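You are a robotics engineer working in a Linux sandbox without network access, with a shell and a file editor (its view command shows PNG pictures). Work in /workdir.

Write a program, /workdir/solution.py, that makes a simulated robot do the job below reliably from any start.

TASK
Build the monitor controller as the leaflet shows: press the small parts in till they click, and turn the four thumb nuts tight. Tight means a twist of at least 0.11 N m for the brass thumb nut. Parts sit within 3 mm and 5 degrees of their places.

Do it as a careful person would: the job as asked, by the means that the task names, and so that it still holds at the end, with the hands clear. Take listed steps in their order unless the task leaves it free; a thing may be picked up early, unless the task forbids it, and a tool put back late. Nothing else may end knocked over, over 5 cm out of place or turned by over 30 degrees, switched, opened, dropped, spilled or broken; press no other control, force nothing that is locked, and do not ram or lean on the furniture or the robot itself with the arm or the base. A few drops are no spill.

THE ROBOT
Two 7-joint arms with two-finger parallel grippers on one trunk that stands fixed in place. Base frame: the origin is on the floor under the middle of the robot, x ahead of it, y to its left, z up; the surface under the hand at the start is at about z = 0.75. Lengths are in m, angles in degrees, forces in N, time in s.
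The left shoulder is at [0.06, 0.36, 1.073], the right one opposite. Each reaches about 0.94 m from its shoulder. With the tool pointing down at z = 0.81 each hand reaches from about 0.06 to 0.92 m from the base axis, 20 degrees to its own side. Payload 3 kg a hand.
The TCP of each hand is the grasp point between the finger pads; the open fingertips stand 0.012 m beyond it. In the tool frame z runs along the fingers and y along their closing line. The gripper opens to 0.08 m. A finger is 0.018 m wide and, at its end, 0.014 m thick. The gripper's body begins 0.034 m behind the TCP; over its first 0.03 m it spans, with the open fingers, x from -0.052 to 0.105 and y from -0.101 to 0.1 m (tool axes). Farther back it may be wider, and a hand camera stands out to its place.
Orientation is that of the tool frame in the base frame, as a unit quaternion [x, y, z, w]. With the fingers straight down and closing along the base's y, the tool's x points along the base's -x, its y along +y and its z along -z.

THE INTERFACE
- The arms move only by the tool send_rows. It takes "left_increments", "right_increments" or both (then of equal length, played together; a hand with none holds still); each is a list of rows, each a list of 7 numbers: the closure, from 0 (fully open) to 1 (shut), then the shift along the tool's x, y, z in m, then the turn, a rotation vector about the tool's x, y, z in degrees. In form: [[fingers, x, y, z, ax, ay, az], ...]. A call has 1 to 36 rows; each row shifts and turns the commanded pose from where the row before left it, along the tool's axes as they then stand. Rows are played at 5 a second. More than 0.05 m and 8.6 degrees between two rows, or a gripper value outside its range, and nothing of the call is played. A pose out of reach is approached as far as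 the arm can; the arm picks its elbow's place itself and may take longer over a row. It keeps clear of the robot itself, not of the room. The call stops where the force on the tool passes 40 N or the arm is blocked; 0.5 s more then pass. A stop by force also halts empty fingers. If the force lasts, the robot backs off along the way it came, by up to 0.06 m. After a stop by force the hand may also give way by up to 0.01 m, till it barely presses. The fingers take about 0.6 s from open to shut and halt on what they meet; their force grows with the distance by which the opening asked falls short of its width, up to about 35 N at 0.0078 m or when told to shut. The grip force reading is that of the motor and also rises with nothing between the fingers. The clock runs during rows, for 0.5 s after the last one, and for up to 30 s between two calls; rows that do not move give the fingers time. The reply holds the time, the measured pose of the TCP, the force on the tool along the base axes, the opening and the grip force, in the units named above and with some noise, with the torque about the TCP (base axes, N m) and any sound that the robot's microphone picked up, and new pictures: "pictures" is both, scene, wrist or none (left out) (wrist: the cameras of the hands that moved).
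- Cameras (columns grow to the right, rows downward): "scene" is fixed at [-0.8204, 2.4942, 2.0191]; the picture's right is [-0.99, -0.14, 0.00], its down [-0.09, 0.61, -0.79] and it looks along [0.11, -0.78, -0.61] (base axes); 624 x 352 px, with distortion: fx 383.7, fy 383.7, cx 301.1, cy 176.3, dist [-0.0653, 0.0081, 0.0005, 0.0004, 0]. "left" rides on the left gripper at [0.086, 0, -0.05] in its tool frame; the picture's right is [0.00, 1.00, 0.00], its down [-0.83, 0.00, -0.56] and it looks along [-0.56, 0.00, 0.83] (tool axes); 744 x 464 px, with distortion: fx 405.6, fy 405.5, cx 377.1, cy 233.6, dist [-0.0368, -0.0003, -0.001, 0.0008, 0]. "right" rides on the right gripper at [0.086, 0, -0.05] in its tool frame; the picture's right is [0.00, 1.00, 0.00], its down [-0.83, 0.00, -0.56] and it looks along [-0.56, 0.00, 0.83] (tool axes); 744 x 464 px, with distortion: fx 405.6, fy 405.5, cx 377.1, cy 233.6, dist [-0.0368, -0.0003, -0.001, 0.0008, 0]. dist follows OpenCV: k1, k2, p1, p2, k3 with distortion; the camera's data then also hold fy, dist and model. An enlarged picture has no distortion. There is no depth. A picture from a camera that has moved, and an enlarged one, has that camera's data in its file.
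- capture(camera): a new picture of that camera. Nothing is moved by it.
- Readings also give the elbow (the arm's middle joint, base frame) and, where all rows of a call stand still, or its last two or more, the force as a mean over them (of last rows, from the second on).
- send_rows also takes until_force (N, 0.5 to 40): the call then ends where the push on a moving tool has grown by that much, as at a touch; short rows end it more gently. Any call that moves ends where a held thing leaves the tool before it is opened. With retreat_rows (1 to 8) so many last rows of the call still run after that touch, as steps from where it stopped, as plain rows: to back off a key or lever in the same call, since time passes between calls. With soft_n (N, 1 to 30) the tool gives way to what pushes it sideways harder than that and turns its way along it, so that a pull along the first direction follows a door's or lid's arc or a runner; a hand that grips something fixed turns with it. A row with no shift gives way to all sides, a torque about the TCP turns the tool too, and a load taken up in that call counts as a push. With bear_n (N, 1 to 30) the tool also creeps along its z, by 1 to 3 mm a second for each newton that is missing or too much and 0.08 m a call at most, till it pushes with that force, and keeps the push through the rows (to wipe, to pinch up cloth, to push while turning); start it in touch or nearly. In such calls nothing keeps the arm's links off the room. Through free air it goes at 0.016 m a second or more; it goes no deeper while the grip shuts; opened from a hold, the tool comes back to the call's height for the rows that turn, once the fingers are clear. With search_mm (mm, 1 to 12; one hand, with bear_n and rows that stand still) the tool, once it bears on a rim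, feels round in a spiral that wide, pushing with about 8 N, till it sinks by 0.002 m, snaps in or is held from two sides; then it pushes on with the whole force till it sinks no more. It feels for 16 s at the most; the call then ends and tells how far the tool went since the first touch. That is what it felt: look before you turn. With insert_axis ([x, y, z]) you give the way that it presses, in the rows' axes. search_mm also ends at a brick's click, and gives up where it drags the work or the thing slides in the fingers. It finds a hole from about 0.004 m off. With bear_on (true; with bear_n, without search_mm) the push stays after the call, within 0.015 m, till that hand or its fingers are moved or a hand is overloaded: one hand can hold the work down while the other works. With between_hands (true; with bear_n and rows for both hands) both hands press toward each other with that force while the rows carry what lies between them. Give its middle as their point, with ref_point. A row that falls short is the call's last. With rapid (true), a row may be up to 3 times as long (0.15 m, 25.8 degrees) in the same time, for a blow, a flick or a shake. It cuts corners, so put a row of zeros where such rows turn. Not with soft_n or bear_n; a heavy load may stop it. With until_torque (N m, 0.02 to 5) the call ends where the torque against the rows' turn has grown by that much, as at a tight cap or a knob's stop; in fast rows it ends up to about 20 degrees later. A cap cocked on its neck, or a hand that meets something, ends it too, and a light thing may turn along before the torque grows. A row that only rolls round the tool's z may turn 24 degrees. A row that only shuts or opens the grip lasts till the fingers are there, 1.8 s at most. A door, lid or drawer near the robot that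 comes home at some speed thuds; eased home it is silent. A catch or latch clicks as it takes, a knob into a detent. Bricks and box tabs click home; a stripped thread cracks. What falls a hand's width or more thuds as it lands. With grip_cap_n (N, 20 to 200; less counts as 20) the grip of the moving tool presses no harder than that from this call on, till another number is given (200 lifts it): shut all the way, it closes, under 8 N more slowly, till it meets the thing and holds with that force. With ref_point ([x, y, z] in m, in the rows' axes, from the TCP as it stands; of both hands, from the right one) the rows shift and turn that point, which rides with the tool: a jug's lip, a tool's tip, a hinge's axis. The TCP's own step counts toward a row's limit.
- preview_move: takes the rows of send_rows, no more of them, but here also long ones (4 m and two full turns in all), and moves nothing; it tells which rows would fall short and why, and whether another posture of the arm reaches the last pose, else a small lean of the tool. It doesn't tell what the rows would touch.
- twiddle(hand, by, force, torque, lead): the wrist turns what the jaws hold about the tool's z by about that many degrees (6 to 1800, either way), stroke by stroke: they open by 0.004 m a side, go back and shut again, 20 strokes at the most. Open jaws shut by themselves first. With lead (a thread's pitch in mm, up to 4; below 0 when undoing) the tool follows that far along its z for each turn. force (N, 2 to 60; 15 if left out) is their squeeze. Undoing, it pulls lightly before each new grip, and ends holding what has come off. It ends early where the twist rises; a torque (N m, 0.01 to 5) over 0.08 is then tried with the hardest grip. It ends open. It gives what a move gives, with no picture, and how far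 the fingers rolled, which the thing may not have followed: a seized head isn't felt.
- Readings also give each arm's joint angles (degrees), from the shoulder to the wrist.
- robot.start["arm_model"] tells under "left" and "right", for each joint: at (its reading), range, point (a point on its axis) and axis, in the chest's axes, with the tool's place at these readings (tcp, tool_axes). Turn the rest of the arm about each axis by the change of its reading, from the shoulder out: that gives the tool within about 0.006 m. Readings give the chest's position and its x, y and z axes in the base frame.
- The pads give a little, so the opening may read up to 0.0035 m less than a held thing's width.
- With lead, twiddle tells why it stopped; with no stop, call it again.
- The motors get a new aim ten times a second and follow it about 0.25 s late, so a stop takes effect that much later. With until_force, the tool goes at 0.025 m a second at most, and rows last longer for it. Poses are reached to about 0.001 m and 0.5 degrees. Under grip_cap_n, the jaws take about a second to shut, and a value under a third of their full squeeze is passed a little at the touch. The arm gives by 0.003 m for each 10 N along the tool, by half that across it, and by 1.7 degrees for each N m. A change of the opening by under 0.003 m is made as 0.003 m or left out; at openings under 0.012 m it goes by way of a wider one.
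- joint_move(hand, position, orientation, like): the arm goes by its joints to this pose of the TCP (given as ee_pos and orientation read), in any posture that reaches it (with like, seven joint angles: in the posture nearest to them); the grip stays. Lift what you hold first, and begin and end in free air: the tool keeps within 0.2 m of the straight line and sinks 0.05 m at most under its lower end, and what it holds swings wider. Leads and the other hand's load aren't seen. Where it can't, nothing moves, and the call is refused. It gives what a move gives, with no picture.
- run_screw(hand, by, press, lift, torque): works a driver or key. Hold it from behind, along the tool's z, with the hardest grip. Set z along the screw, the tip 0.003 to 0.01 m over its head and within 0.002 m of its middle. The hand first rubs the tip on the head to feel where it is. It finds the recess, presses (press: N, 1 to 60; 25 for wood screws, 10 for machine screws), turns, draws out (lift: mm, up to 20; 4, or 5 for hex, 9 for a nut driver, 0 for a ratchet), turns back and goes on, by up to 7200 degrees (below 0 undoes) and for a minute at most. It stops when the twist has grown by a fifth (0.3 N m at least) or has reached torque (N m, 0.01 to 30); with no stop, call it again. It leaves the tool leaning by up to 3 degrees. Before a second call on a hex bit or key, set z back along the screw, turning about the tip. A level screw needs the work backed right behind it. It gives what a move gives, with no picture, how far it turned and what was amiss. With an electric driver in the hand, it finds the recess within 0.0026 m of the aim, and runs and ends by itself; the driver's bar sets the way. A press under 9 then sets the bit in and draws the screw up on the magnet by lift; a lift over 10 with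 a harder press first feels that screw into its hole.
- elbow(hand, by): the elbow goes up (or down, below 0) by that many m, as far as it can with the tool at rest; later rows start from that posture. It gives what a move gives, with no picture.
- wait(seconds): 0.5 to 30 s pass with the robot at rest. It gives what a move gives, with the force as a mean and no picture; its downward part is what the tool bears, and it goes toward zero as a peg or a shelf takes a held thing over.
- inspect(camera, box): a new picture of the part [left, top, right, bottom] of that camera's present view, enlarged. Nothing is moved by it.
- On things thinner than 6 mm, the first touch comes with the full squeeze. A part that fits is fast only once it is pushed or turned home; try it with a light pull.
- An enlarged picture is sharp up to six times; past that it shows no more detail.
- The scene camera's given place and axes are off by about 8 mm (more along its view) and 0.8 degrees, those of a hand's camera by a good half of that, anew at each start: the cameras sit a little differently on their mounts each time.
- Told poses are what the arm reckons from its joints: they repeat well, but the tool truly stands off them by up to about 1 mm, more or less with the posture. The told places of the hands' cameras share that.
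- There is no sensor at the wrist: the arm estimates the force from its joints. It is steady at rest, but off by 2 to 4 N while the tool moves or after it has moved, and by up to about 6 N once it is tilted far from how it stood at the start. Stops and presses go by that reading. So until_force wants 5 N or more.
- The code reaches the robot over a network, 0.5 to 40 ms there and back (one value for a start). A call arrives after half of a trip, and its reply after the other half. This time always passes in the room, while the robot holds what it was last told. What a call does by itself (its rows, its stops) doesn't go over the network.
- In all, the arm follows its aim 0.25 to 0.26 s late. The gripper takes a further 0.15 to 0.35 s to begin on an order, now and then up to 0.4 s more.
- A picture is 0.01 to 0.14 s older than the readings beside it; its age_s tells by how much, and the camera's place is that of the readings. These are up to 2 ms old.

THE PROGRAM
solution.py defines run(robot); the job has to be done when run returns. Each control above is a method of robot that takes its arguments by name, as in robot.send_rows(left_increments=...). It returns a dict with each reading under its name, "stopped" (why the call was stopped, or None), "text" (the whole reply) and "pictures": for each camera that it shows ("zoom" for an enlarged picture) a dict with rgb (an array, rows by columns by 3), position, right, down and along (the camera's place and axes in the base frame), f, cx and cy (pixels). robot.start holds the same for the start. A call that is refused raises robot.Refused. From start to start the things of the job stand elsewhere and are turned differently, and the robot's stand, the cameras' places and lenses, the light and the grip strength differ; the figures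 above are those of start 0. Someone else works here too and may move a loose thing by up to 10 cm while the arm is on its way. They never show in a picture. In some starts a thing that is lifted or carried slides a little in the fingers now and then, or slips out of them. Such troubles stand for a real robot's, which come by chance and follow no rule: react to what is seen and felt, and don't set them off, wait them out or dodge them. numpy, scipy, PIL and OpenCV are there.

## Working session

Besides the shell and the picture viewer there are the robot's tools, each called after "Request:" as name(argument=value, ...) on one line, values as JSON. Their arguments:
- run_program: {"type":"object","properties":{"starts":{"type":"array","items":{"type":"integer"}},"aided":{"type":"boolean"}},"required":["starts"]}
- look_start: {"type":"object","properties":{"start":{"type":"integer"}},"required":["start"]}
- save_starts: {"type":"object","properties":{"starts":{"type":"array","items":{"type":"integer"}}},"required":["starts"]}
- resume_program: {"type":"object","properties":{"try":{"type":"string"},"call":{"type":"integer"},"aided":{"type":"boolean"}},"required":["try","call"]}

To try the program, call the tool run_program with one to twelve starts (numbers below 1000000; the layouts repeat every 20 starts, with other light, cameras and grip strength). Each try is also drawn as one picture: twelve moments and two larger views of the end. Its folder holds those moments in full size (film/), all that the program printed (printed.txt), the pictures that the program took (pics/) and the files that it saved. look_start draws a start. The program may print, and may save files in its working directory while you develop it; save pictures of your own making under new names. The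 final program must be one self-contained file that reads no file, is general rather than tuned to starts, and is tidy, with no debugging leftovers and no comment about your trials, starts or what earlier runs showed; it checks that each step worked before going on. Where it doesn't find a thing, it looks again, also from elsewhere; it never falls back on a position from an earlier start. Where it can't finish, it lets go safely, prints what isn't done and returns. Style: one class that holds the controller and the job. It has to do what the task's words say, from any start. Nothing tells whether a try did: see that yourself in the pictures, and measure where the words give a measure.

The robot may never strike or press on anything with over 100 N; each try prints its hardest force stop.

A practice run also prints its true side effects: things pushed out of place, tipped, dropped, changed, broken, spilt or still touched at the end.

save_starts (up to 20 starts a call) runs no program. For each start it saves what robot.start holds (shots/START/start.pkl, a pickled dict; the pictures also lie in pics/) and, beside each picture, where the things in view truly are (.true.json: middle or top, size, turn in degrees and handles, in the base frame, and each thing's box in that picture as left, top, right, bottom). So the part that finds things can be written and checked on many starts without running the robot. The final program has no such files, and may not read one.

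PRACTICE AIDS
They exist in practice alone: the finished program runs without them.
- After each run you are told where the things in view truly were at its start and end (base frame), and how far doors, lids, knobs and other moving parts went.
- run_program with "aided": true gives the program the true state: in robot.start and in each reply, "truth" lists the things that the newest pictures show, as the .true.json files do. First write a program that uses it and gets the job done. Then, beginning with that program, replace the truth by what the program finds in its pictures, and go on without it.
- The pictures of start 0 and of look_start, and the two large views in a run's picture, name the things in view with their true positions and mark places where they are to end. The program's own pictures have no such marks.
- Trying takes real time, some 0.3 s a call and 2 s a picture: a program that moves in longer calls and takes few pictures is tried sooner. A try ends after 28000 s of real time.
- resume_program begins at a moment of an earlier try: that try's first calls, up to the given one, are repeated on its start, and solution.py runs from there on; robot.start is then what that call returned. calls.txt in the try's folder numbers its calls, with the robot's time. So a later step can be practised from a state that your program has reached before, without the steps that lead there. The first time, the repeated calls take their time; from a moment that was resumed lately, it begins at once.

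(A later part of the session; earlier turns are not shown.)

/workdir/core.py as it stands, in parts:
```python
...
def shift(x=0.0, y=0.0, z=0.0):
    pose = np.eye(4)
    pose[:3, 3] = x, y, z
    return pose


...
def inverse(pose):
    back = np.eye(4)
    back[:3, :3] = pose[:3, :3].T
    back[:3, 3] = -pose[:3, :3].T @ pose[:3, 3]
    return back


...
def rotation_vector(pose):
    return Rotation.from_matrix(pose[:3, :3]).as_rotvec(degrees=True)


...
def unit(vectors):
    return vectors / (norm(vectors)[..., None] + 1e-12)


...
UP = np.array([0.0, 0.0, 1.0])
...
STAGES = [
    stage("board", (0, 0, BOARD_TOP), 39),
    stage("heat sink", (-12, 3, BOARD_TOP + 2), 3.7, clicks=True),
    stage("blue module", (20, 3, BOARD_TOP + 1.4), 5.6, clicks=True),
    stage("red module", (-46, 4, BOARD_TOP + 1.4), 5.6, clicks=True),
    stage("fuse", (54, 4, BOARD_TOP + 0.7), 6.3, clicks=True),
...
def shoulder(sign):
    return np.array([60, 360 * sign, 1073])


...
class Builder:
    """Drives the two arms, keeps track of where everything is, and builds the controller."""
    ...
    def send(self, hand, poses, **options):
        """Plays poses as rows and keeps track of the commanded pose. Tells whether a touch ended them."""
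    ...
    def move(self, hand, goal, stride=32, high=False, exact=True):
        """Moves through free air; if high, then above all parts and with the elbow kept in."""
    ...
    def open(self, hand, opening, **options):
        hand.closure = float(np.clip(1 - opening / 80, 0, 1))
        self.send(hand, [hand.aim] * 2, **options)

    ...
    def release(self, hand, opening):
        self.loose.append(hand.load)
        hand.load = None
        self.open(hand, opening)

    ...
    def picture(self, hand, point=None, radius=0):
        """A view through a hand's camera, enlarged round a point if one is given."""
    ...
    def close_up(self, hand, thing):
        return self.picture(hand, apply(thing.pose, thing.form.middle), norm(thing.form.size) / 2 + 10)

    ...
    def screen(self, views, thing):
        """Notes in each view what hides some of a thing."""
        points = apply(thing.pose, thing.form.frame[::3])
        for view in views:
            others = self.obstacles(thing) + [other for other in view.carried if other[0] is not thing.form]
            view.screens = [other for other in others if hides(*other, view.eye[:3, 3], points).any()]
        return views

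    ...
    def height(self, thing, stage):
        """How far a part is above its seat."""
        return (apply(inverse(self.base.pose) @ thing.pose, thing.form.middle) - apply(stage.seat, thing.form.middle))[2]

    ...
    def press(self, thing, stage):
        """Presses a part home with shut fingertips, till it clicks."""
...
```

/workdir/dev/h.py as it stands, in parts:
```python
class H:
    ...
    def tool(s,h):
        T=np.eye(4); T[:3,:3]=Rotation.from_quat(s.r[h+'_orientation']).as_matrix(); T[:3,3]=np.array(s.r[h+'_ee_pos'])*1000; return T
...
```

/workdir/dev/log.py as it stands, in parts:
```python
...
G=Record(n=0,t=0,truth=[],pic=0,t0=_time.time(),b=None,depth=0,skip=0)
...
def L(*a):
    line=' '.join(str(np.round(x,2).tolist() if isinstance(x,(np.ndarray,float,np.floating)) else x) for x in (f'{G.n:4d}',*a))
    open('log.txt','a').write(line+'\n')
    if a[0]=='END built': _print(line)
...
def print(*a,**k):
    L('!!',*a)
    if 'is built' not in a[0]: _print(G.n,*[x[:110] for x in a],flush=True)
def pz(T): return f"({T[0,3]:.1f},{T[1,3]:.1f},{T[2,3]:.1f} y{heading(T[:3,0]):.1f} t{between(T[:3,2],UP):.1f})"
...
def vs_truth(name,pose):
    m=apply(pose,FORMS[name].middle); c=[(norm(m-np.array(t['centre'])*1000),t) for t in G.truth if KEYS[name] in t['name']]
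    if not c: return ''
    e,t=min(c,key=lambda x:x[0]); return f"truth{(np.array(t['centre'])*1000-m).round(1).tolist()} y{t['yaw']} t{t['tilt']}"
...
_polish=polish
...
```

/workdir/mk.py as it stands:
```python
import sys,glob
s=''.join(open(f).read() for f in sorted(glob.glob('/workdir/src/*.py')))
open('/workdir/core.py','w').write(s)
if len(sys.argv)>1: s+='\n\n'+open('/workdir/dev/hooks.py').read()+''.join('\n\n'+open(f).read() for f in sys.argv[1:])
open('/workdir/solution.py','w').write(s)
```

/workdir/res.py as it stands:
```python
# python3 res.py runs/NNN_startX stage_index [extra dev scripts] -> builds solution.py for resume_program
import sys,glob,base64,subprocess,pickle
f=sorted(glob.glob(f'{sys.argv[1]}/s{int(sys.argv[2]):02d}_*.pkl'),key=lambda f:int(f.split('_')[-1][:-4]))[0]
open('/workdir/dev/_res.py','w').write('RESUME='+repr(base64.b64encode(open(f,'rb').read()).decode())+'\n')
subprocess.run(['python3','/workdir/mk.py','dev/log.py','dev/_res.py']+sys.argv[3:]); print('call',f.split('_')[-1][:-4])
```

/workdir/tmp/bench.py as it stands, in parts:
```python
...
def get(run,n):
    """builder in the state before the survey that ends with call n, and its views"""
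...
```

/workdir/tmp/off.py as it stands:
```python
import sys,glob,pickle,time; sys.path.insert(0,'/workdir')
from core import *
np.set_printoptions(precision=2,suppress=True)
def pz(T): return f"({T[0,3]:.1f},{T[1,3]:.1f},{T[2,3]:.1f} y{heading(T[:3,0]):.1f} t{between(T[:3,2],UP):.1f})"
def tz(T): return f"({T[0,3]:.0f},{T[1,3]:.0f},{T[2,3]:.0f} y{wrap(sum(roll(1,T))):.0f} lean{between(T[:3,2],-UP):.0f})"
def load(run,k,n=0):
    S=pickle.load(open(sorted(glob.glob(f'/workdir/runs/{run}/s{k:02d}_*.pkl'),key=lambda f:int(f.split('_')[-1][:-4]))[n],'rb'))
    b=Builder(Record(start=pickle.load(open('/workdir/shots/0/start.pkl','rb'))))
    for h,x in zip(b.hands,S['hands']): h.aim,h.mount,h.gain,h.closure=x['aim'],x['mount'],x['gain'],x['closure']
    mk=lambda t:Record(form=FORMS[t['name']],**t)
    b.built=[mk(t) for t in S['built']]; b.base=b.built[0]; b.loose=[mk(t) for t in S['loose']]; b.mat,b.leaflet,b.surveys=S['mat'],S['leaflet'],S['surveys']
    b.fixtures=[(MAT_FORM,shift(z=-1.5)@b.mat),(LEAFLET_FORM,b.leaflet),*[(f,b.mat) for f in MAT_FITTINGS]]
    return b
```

```bash
cd /workdir && cat > dev/x1.py <<'E'
def push_x(self, hand, force, sway=0):
    if not hand.load: return _push0(self,hand,force,sway)
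    load=hand.load; start=hand.tool.copy(); aim0=hand.aim.copy()
    inw=unit((shoulder(hand.sign)-hand.tool[:3,3])*[1,1,0])
    L('inward in tool',inw@hand.tool[:3,:3],'hold',pz(hand.hold))
    for k in range(1,12):
        self.send(hand,[shift(*(1.5*k*(BIAS*inw-UP)))@aim0]*3)
        v=self.screen([self.close_up(hand,load)],load)
        s,Q=_polish(v,load.name,load.pose,[2,.5,2,1,8,1],hand.tool,8)
        L('step',k,'F',np.array(G.last[hand.side+'_contact_force'])@hand.tool[:3,:3],'moved',(hand.tool-start)[:3,3]@hand.tool[:3,:3],'rot',(rotation_vector(Q@inverse(load.pose))@hand.tool[:3,:3]).round(1),round(s,2),'h %.1f'%self.height(load,STAGES[4]),vs_truth('fuse',Q))
        if self.clicked: break
    raise SystemExit
_push0=Builder.push; Builder.push=push_x
BIAS=0.0
E
python3 res.py runs/053_start55 5 dev/x1.py; grep -n "=====" runs/053_start55/log.txt | head -8; awk '$1>=330 && $1<=400' runs/053_start55/log.txt | cut -c1-200
```

```text
call 330
3:  33 ===== board 1 sim 37.5 real 201
23: 116 ===== heat sink 2 sim 199.2 real 369
38: 152 ===== blue module 3 sim 250.7 real 415
62: 239 ===== red module 4 sim 372.2 real 524
86: 330 ===== fuse 5 sim 499.5 real 638
113: 443 ===== fuse 5 sim 652.2 real 805
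124: 497 ===== fuse 5 sim 749.1 real 992
142: 579 ===== fuse 5 sim 889.0 real 1243
 330 ===== fuse 5 sim 499.5 real 638
 340 study fuse 0.68 (502.1,-79.8,759.8 y-53.5 t86.2) moved [-0.0, -0.0, 0.0] [-0.0, 0.0, -0.0] truth[0.4, 1.3, -0.4] y-53.0 t87
 340 take fuse right (502,-80,770 y-143 lean4) cost 10.8 touch 12 room 2.5
 350 take fuse 0.63 (502.4,-79.8,759.0 y-53.4 t86.3) moved [0.3, -0.0, -0.1] [0.0, -0.1, 0.1] truth[0.0, 1.3, 0.4] y-53.0 t87
 353   held 17.9 of 18.9 miss [0.4, 0.0, -0.3]
 355 sight_load fuse 0.49 (501.7,-80.1,784.4 y-53.3 t86.5) moved [-0.2, 0.1, -0.1] [-0.0, 0.5, 0.0] truth[0.8, 0.7, 0.0] y-53.0 t87
 364 sight_load fuse 0.57 (533.0,0.5,887.6 y-179.4 t52.1) moved [-0.0, -0.0, 0.0] [-0.1, -0.0, -0.0] truth[-0.3, -0.1, -0.4] y-179.0 t53
 371 hand_over fuse 0.56 (532.9,0.7,887.5 y-179.2 t52.4) moved [-0.4, 0.3, 0.1] [-0.2, 0.5, 0.4] truth[-0.1, -0.3, -0.2] y-179.0 t53
 377 insert left width 5.3
 383 sight_load fuse 0.31 (714.5,-5.9,831.6 y-32.8 t0.7) moved [0.1, 0.1, 0.3] [0.1, 1.0, -0.1] truth[0.4, -0.1, 0.1] y147.0 t0
 383 sight_load fuse 0.33 (715.4,-6.5,830.9 y-32.8 t0.5) moved [-1.0, 0.0, 1.0] [0.1, 0.8, -0.1] truth[-0.5, 0.6, 0.7] y147.0 t0
 384 sight_work board 0.56 (701.7,74.7,773.6 y-33.1 t0.2) moved [-1.0, -0.1, -0.0] [0.0, 0.0, -0.2] truth[0.3, 0.3, 0.0] y-33.0 t0
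 387 sight_load fuse 0.34 (749.3,48.7,790.1 y-32.7 t0.4) moved [-0.1, 0.0, 0.1] [0.0, 0.4, -0.0] truth[-0.3, -0.7, -0.4] y147.0 t1
 387 sight_load fuse 0.36 (750.1,48.2,789.5 y-32.6 t0.2) moved [-1.1, -0.0, 0.7] [0.1, 0.1, -0.1] truth[-1.1, -0.2, 0.1] y147.0 t1
 388 sight_work board 0.58 (701.6,75.1,773.6 y-32.9 t0.2) moved [-0.1, 0.3, -0.0] [0.0, 0.0, 0.2] truth[0.4, -0.1, 0.0] y-33.0 t0
 390 feel insert touch left [0.3, -0.8, 7.1] F [0.6, 1.6, 0.2] h 5.1
 391 push 32 0 [-2.1, -0.5, 3.3] (742,54,796 y-33 lean2) h -1.6
 392   in (742,54,797 y-33 lean2) False
 393 press
 400 feel press touch left [0.3, -0.1, 8.1] F [-1.6, 0.3, 0.8] 
```

Request:
resume_program(try="053_start55", call=330, aided=true)

```text
start 55: the program ran to its end; ended at 594 s after 83 calls; force stops 0; side effects: ct fuse is still touched; picture: runs/054_start55/film.png
truly, at the start (base frame, m): steel controller base middle [0.716, 0.061, 0.784], turned -35.0 degrees; green controller board middle [0.531, 0.268, 0.77], turned -90.0 degrees; white spacer middle [0.655, 0.412, 0.764], turned -156.0 degrees; white spacer middle [0.69, 0.483, 0.764], turned -133.0 degrees; white spacer middle [0.493, 0.098, 0.771], turned -159.0 degrees; white spacer middle [0.748, 0.19, 0.771], turned -90.0 degrees; clear cover middle [0.666, 0.26, 0.767], turned -90.0 degrees; black heat sink middle [0.666, -0.084, 0.766], turned -66.0 degrees; red firmware module middle [0.596, -0.23, 0.76], turned 34.0 degrees; blue audio module middle [0.699, -0.237, 0.76], turned -15.0 degrees; orange fuse middle [0.495, -0.084, 0.76], turned -53.0 degrees; yellow voltage jumper middle [0.678, -0.197, 0.761], turned 148.0 degrees; brass thumb nut middle [0.539, 0.086, 0.763], turned 43.0 degrees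; brass thumb nut middle [0.606, -0.197, 0.763], turned -136.0 degrees; brass thumb nut middle [0.683, -0.143, 0.763], turned -170.0 degrees; brass thumb nut middle [0.782, -0.261, 0.763], turned -88.0 degrees
truly, at the end (base frame, m): steel controller base middle [0.703, 0.075, 0.784], turned -33.0 degrees; green controller board middle [0.704, 0.074, 0.779], turned -33.0 degrees; white spacer middle [0.655, 0.412, 0.764], turned -156.0 degrees; white spacer middle [0.69, 0.483, 0.764], turned -133.0 degrees; white spacer middle [0.748, 0.19, 0.771], turned -90.0 degrees; clear cover middle [0.666, 0.26, 0.767], turned -90.0 degrees; black heat sink middle [0.695, 0.083, 0.784], turned -33.0 degrees; blue audio module middle [0.722, 0.066, 0.786], turned 147.0 degrees; orange fuse middle [0.75, 0.048, 0.788], turned 147.0 degrees; yellow voltage jumper middle [0.678, -0.197, 0.761], turned 148.0 degrees; brass thumb nut middle [0.539, 0.086, 0.763], turned 43.0 degrees; brass thumb nut middle [0.606, -0.197, 0.763], turned -136.0 degrees; brass thumb nut middle [0.683, -0.143, 0.763], turned -170.0 degrees; brass thumb nut middle [0.782, -0.261, 0.763], turned -88.0 degrees; blue kit board middle [0.648, 0.045, 0.758], turned -90.0 degrees; leaflet middle [0.935, 0.037, 0.883], turned -91.0 degrees
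 413 END built 4 of 15 sim 594.3 real 458
```

```bash
cd /workdir && tail -22 runs/054_start55/log.txt | cut -c1-220
```

```text
 371 hand_over fuse 0.55 (532.4,0.3,887.7 y-179.5 t52.5) moved [-0.7, 0.1, 0.2] [0.0, 0.6, 0.2] truth[0.2, 0.1, -0.4] y-179.0 t52
 377 insert left width 5.3
 383 sight_load fuse 0.31 (714.4,-6.8,833.4 y-33.0 t0.1) moved [-0.1, -0.2, 0.0] [0.2, 0.9, -0.1] truth[0.6, -0.2, 0.2] y147.0 t2
 383 sight_load fuse 0.32 (714.9,-7.2,833.1 y-33.0 t0.3) moved [-0.8, -0.3, 0.4] [0.2, 1.1, -0.1] truth[0.1, 0.2, 0.6] y147.0 t2
 384 sight_work board 0.55 (701.3,74.9,773.6 y-33.1 t0.2) moved [-1.4, 0.1, -0.0] [0.0, 0.0, -0.2] truth[0.7, 0.1, 0.0] y-33.0 t0
 388 sight_load fuse 0.33 (749.5,48.8,789.6 y-33.1 t0.0) moved [-0.2, -0.0, 0.0] [0.2, 0.3, 0.1] truth[0.5, -0.8, 0.0] y147.0 t2
 388 sight_load fuse 0.34 (750.2,48.3,789.1 y-33.1 t0.4) moved [-1.0, -0.1, 0.6] [0.4, 0.0, 0.1] truth[-0.2, -0.3, 0.5] y147.0 t2
 389 sight_work board 0.58 (701.3,75.3,773.6 y-33.0 t0.2) moved [-0.0, 0.4, -0.0] [0.0, 0.0, 0.1] truth[0.7, -0.3, 0.0] y-33.0 t0
 391 feel insert touch left [0.4, -0.6, 7.0] F [-0.2, 1.2, 1.4] h 5.0
 391 inward in tool [0.99, -0.16, -0.03] hold (-6.0,-0.3,23.6 y-180.0 t178.7)
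 393 step 1 F [-1.38, 2.06, -2.74] moved [0.08, -0.05, -0.0] rot [0.0, -0.5, 0.1] 0.28 h 5.0 truth[-0.5, 0.4, 0.2] y147.0 t2
 395 step 2 F [4.07, 0.44, -7.21] moved [-0.02, -0.22, -0.0] rot [0.1, -0.5, -0.1] 0.27 h 5.0 truth[0.3, 0.5, 0.3] y147.0 t2
 397 step 3 F [3.58, -0.23, -8.61] moved [-0.05, -0.08, 0.0] rot [0.1, -0.6, -0.1] 0.27 h 5.0 truth[0.2, 0.5, 0.3] y147.0 t2
 399 step 4 F [5.36, -0.35, -12.18] moved [-0.08, 0.05, 0.0] rot [0.1, -0.5, 0.2] 0.29 h 5.0 truth[0.4, 0.2, 0.0] y147.0 t2
 401 step 5 F [5.57, 1.44, -13.78] moved [-0.08, 0.05, 0.1] rot [0.2, -0.5, -0.0] 0.3 h 4.9 truth[0.2, 0.2, 0.2] y147.0 t2
 403 step 6 F [6.48, 1.31, -15.51] moved [-0.13, -0.03, 0.1] rot [0.2, -0.5, -0.0] 0.3 h 4.9 truth[0.2, 0.4, 0.2] y147.0 t2
 405 step 7 F [7.64, 0.63, -19.27] moved [0.07, 0.44, 0.5] rot [0.1, -1.4, 0.1] 0.27 h 4.6 truth[0.2, 0.1, 0.3] y147.0 t3
 407 step 8 F [7.36, 0.33, -19.89] moved [-0.45, 0.17, 0.72] rot [0.1, -1.6, 0.0] 0.24 h 4.4 truth[-0.7, -0.3, 0.5] y147.0 t3
 409 step 9 F [7.84, -0.28, -21.92] moved [-0.47, 0.31, 0.82] rot [0.2, -1.8, -0.0] 0.24 h 4.3 truth[-0.8, -0.4, 0.6] y147.0 t4
 411 step 10 F [8.75, -0.8, -21.26] moved [-0.24, 0.55, 2.62] rot [0.0, -6.8, 0.1] 0.25 h 2.5 truth[0.5, -0.7, 0.3] y147.0 t7
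 413 step 11 F [11.07, 0.04, -22.01] moved [0.13, 0.31, 3.7] rot [-0.0, 4.5, -0.1] 0.19 h 1.4 truth[0.6, -0.9, 3.3] y147.0 t10
 413 END built 4 of 15 sim 594.3 real 458
```

```bash
cd /workdir && cat > dev/x1.py <<'E'
def push_x(self, hand, force, sway=0):
    start=hand.tool.copy(); aim0=hand.aim.copy()
    inw=unit((shoulder(hand.sign)-hand.tool[:3,3])*[1,1,0])
    if hand.load:
        load=hand.load
        self.send(hand,[shift(*(4*(-UP)))@aim0]*3)
        L('pre',np.array(G.last[hand.side+'_contact_force'])@hand.tool[:3,:3],'h %.1f'%self.height(load,STAGES[4]))
        self.send(hand,[aim0]*3)
        self.release(hand,hand.grasp.opening); self.picture(hand); L('released',vs_truth('fuse',load.pose))
        self.move(hand,shift(z=30)@hand.aim,8); self.close_up(hand,load); L('up',vs_truth('fuse',load.pose))
        self.press(load,STAGES[4])
        raise SystemExit
    for k in range(1,14):
        self.send(hand,[shift(*(1.5*k*(BIAS*inw-UP)))@aim0]*3)
        L('step',k,'F',np.array(G.last[hand.side+'_contact_force'])@hand.tool[:3,:3],'moved',(hand.tool-start)[:3,3]@hand.tool[:3,:3],self.clicked)
        if self.clicked: break
    raise SystemExit
_push0=Builder.push; Builder.push=push_x
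BIAS=0.1
E
python3 res.py runs/053_start55 5 dev/x1.py
```

```text
call 330
```

Request:
resume_program(try="053_start55", call=330, aided=true)

```text
start 55: the program ran to its end; ended at 609 s after 87 calls; force stops 0; side effects: ct fuse is still touched; picture: runs/055_start55/film.png
truly, at the start (base frame, m): steel controller base middle [0.716, 0.061, 0.784], turned -35.0 degrees; green controller board middle [0.531, 0.268, 0.77], turned -90.0 degrees; white spacer middle [0.655, 0.412, 0.764], turned -156.0 degrees; white spacer middle [0.69, 0.483, 0.764], turned -133.0 degrees; white spacer middle [0.493, 0.098, 0.771], turned -159.0 degrees; white spacer middle [0.748, 0.19, 0.771], turned -90.0 degrees; clear cover middle [0.666, 0.26, 0.767], turned -90.0 degrees; black heat sink middle [0.666, -0.084, 0.766], turned -66.0 degrees; red firmware module middle [0.596, -0.23, 0.76], turned 34.0 degrees; blue audio module middle [0.699, -0.237, 0.76], turned -15.0 degrees; orange fuse middle [0.495, -0.084, 0.76], turned -53.0 degrees; yellow voltage jumper middle [0.678, -0.197, 0.761], turned 148.0 degrees; brass thumb nut middle [0.539, 0.086, 0.763], turned 43.0 degrees; brass thumb nut middle [0.606, -0.197, 0.763], turned -136.0 degrees; brass thumb nut middle [0.683, -0.143, 0.763], turned -170.0 degrees; brass thumb nut middle [0.782, -0.261, 0.763], turned -88.0 degrees
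truly, at the end (base frame, m): steel controller base middle [0.703, 0.075, 0.784], turned -33.0 degrees; green controller board middle [0.701, 0.075, 0.779], turned -33.0 degrees; white spacer middle [0.748, 0.19, 0.771], turned -90.0 degrees; clear cover middle [0.666, 0.26, 0.767], turned -90.0 degrees; black heat sink middle [0.693, 0.084, 0.784], turned -33.0 degrees; red firmware module middle [0.665, 0.104, 0.786], turned 147.0 degrees; blue audio module middle [0.72, 0.067, 0.786], turned 147.0 degrees; orange fuse middle [0.748, 0.049, 0.786], turned 147.0 degrees; yellow voltage jumper middle [0.678, -0.197, 0.761], turned 148.0 degrees; brass thumb nut middle [0.606, -0.197, 0.763], turned -136.0 degrees; brass thumb nut middle [0.683, -0.143, 0.763], turned -170.0 degrees; brass thumb nut middle [0.782, -0.261, 0.763], turned -88.0 degrees; blue kit board middle [0.648, 0.045, 0.758], turned -90.0 degrees; leaflet middle [0.935, 0.037, 0.883], turned -91.0 degrees; black kit board middle [0.928, 0.045, 0.413], turned -90.0 degrees
 417 END built 4 of 15 sim 609.5 real 132
```

```bash
cd /workdir && tail -22 $(ls -d runs/*_start55 | tail -1)/log.txt | cut -c1-200
```

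```text
 388 sight_load fuse 0.34 (749.5,48.3,790.1 y-33.0 t0.7) moved [-0.5, -0.1, 0.4] [0.4, 0.6, 0.0] truth[-0.7, -0.3, 0.5] y147.0 t2
 389 sight_work board 0.6 (701.4,75.2,773.6 y-33.0 t0.2) moved [-0.3, 0.3, -0.0] [0.0, 0.0, 0.1] truth[0.6, -0.2, 0.0] y-33.0 t0
 391 feel insert touch left [0.2, -0.4, 6.5] F [-0.6, 1.5, 0.3] h 4.5
 392 pre [2.69, 1.48, -7.69] h 4.5
 395 released truth[-2.1, 1.3, -0.3] y147.0 t19
 397 up truth[-2.1, 1.3, -0.3] y147.0 t19
 397 press
 404 feel press touch left [0.5, -0.5, 9.8] F [-1.6, 0.1, 1.7] 
 405 step 1 F [-1.39, -0.51, -3.31] moved [-0.48, 0.19, 0.2] False
 406 step 2 F [-1.07, -1.3, -4.41] moved [-0.3, -0.28, -0.0] False
 407 step 3 F [-0.67, -1.05, -6.01] moved [0.14, 0.03, 0.1] False
 408 step 4 F [-0.28, -0.06, -8.5] moved [-0.12, 0.55, 0.3] False
 409 step 5 F [0.93, -0.47, -10.91] moved [-0.13, 0.91, 0.51] False
 410 step 6 F [1.84, 0.64, -12.19] moved [0.04, 1.16, 0.72] False
 411 step 7 F [2.24, 4.4, -13.52] moved [0.06, 1.37, 1.22] False
 412 step 8 F [2.18, 4.34, -14.82] moved [-0.03, 1.41, 1.62] False
 413 step 9 F [1.21, 5.9, -16.47] moved [0.18, 2.09, 2.25] False
 414 step 10 F [1.98, 6.38, -17.86] moved [0.12, 2.36, 2.55] False
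 415 step 11 F [1.98, 9.16, -16.88] moved [0.05, 2.95, 4.27] False
 416 step 12 F [1.87, 9.08, -19.27] moved [0.0, 2.86, 4.38] False
 417 step 13 F [1.76, 8.94, -20.57] moved [-0.11, 3.04, 4.58] False
 417 END built 4 of 15 sim 609.5 real 132
```

```bash
cd /workdir && cat tmp/bench.py; ls runs | tr '\n' ' '; python3 - <<'E'
import json,glob
for s in (8,28):
  for f in glob.glob(f'shots/{s}/pics/*scene.true.json'):
    d=json.load(open(f)); d=d if isinstance(d,list) else d.get('things',d)
    for t in d: print(s,t['name'],t.get('centre'),t.get('yaw'),t.get('tilt'),t.get('size'))
E
head -12 runs/045_start8/log.txt | cut -c1-260; ls runs/045_start8 | head -30
```

```text
from off import *
import json,re,os
from PIL import Image
KEYS={'base':'base','board':'green con','heat sink':'sink','red module':'red f','blue module':'blue a','fuse':'fuse','jumper':'jumper','spacer':'spacer','cover':'cover','nut':'nut'}
def layout(s):
    out=[]
    for f in glob.glob(f'/workdir/shots/{s%20}/pics/*.true.json'):
        d=json.load(open(f)); d=d if isinstance(d,list) else d.get('things',d.get('truth'))
        for t in d:
            n=[k for k,v in KEYS.items() if v in t['name']]; c=np.array(t.get('centre',t.get('middle')))*1000
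            if n and not any(a==n[0] and norm(b-c)<8 for a,b in out): out.append((n[0],c))
    return out
def surveys(run):
    return [int(l.split()[0]) for l in open(f'/workdir/runs/{run}/log.txt') if l.split()[1]=='stock']
def get(run,n):
    """builder in the state before the survey that ends with call n, and its views"""
    fs=sorted(glob.glob(f'/workdir/runs/{run}/s*_*.pkl'),key=lambda f:int(f.split('_')[-1][:-4]))
    prev=[f for f in fs if int(f.split('_')[-1][:-4])<n]; f=prev[-1] if prev else fs[0]
    k=int(f.split('/')[-1][1:3]); same=[g for g in fs if g.split('/')[-1][:3]==f.split('/')[-1][:3]]
    b=load(run,k,same.index(f)); b.surveys+=bool(prev)
    if not prev: b.loose=[]; b.base.pose=None
    zs=sorted(glob.glob(f'/workdir/runs/{run}/pics/*_zoom.json'),key=lambda f:int(f.split('/')[-1].split('_')[0]))
    zs=zs[:sum('inspect' in l and int(l.split()[0])<=n for l in open(f'/workdir/runs/{run}/calls.txt'))][-8:]
    nominal=Builder(Record(start=pickle.load(open('/workdir/shots/0/start.pkl','rb')))).hands
    views=[]
    for i,z in enumerate(zs):
        p=json.load(open(z)); p['rgb']=np.array(Image.open(z[:-4]+'png').convert('RGB')); h=b.hands[i//4]
        eye=shift(*1000*np.array(p['position'])); eye[:3,:3]=Rotation.from_matrix(np.transpose([p[a] for a in('right','down','along')])).as_matrix()
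        views.append(make_view(p,eye@inverse(nominal[i//4].mount),h.mount,h.gain,finger_form(80)))
    return b,views
RUNS=[r.split('/')[-1] for r in sorted(glob.glob('/workdir/runs/045_*'))]
if __name__=='__main__':
    for s in range(20): print(s,len(layout(s)),end='; ')
    print([(r,len(surveys(r))) for r in RUNS])
002_start1 003_start0 004_start0 005_start7 006_start7 007_start7 008_start7 009_start20 009_start21 010_start22 010_start23 010_start24 010_start26 010_start28 010_start30 010_start36 010_start38 011_start7 012_start7 013_start7 014_start7 015_start7 016_start7 017_start7 018_start7 019_start7 020_start7 021_start7 022_start7 023_start7 024_start8 025_start7 026_start7 027_start7 028_start7 029_start7 030_start4 031_start7 032_start7 033_start7 034_start7 035_start7 036_start7 037_start7 038_start7 039_start7 040_start7 041_start7 042_start7 043_start7 044_start7 045_start0 045_start1 045_start10 045_start2 045_start3 045_start4 045_start5 045_start6 045_start8 045_start9 046_start0 047_start11 047_start12 047_start13 047_start14 047_start15 047_start16 047_start17 047_start18 047_start19 047_start20 047_start23 047_start24 048_start11 049_start11 050_start18 051_start18 052_start18 053_start40 053_start41 053_start42 053_start43 053_start51 053_start53 053_start54 053_start55 053_start56 053_start59 054_start55 055_start55 8 steel controller base [0.565, -0.061, 0.786] 92.0 1 [0.17, 0.084, 0.055]
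8 green controller board [0.416, 0.184, 0.772] 136.0 0 [0.14, 0.058, 0.014]
8 white spacer [0.533, 0.393, 0.764] -34.0 0 [0.012, 0.012, 0.028]
8 white spacer [0.636, 0.247, 0.771] -52.0 0 [0.012, 0.012, 0.028]
8 white spacer [0.471, -0.059, 0.771] -18.0 0 [0.012, 0.012, 0.028]
8 clear cover [0.516, 0.21, 0.767] -90.0 0 [0.146, 0.058, 0.003]
8 yellow voltage jumper [0.485, -0.272, 0.761] 26.0 96 [0.011, 0.008, 0.022]
8 brass thumb nut [0.619, -0.204, 0.763] 167.0 0 [0.018, 0.018, 0.012]
8 brass thumb nut [0.578, -0.199, 0.763] -61.0 0 [0.018, 0.018, 0.012]
8 blue kit board [0.498, -0.005, 0.758] -90.0 0 [0.64, 0.32, 0.016]
8 yellow cloth [0.754, 0.422, 0.772] None None None
8 leaflet [0.785, -0.019, 0.883] -87.0 0 [0.42, 0.193, 0.265]
  34 stock 263 s (566.3,-62.1,757.0 y91.7 t0.7) board[416, 184, 771] cover[516, 211, 766] nut[446, -279, 763] spacer[472, -59, 771] spacer[432, 24, 771] nut[412, 64, 763] nut[579, -199, 763] red module[453, -242, 760] nut[620, -204, 763] spacer[636, 248, 771] 
  34 mat (499.3,-5.4,757.0 y-0.0 t0.0) leaflet (195.5,-10.4,-6.9 y3.0 t27.1) [([92.1, -1.3, -59.0], [0.98, 0.91, 0.88]), ([88.9, -1.1, -57.4], [0.97, 0.9, 0.87])]
  34 ===== board 1 sim 39.5 real 290
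  40 sight_work base 0.67 (566.3,-61.6,757.3 y91.7 t0.7) moved [0.0, 0.5, 0.3] [-0.0, -0.0, 0.0] truth[-1.1, 0.3, 1.7] y92.0 t1
  48 study board 0.66 (415.8,184.3,766.9 y135.9 t0.0) moved [-0.0, 0.0, 0.1] [0.0, 0.0, 0.0] truth[0.2, -0.3, -0.3] y136.0 t0
  48 take board left (416,184,774 y-44 lean0) cost 5.1 touch 12 room 2.6
  53 take board 0.68 (415.5,184.3,766.8 y135.8 t0.1) moved [-0.3, 0.0, -0.2] [0.1, 0.1, -0.1] truth[0.5, -0.3, -0.2] y136.0 t0
  56   held 57.4 of 57.7 miss [0.3, 0.0, -0.3]
  58 sight_load board 0.64 (415.0,184.6,791.4 y135.8 t0.1) moved [-0.0, -0.1, 0.3] [0.0, -0.2, -0.2] truth[-0.0, -0.6, 0.2] y136.0 t0
  58 insert left width 57.4
  63 sight_load board 0.67 (500.5,-62.5,847.3 y91.7 t1.0) moved [-0.1, -0.0, 0.1] [0.0, -0.1, -0.0] truth[0.6, -0.6, 0.3] y92.0 t1
  64 sight_work base 0.66 (565.1,-61.7,757.3 y91.7 t0.7) moved [-1.2, -0.1, -0.0] [-0.0, 0.0, -0.0] truth[0.1, 0.4, 1.7] y92.0 t1
calls.txt
film
film.png
log.txt
o0034_stock0.jpg
o0034_stock4.jpg
o0040_sight_work_base.jpg
o0048_study_board.jpg
o0053_take_board.jpg
o0058_sight_load_board.jpg
o0063_sight_load_board.jpg
o0064_sight_work_base.jpg
o0094_stock0.jpg
o0094_stock4.jpg
o0101_sight_work_base.jpg
o0106_take_base.jpg
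o0140_stock0.jpg
o0140_stock4.jpg
o0146_sight_work_base.jpg
o0150_take_base.jpg
o0183_stock0.jpg
o0183_stock4.jpg
o0193_sight_work_base.jpg
o0199_study_board.jpg
o0204_take_board.jpg
o0209_sight_load_board.jpg
o0242_stock0.jpg
o0242_stock4.jpg
o0248_sight_work_base.jpg
o0257_study_board.jpg
```

```bash
cd /workdir && python3 - <<'E'
import cv2
a=cv2.imread('runs/045_start8/o0040_sight_work_base.jpg'); print(a.shape); cv2.imwrite('tmp/v.png',a)
E
```

```text
(462, 1488, 3)
```

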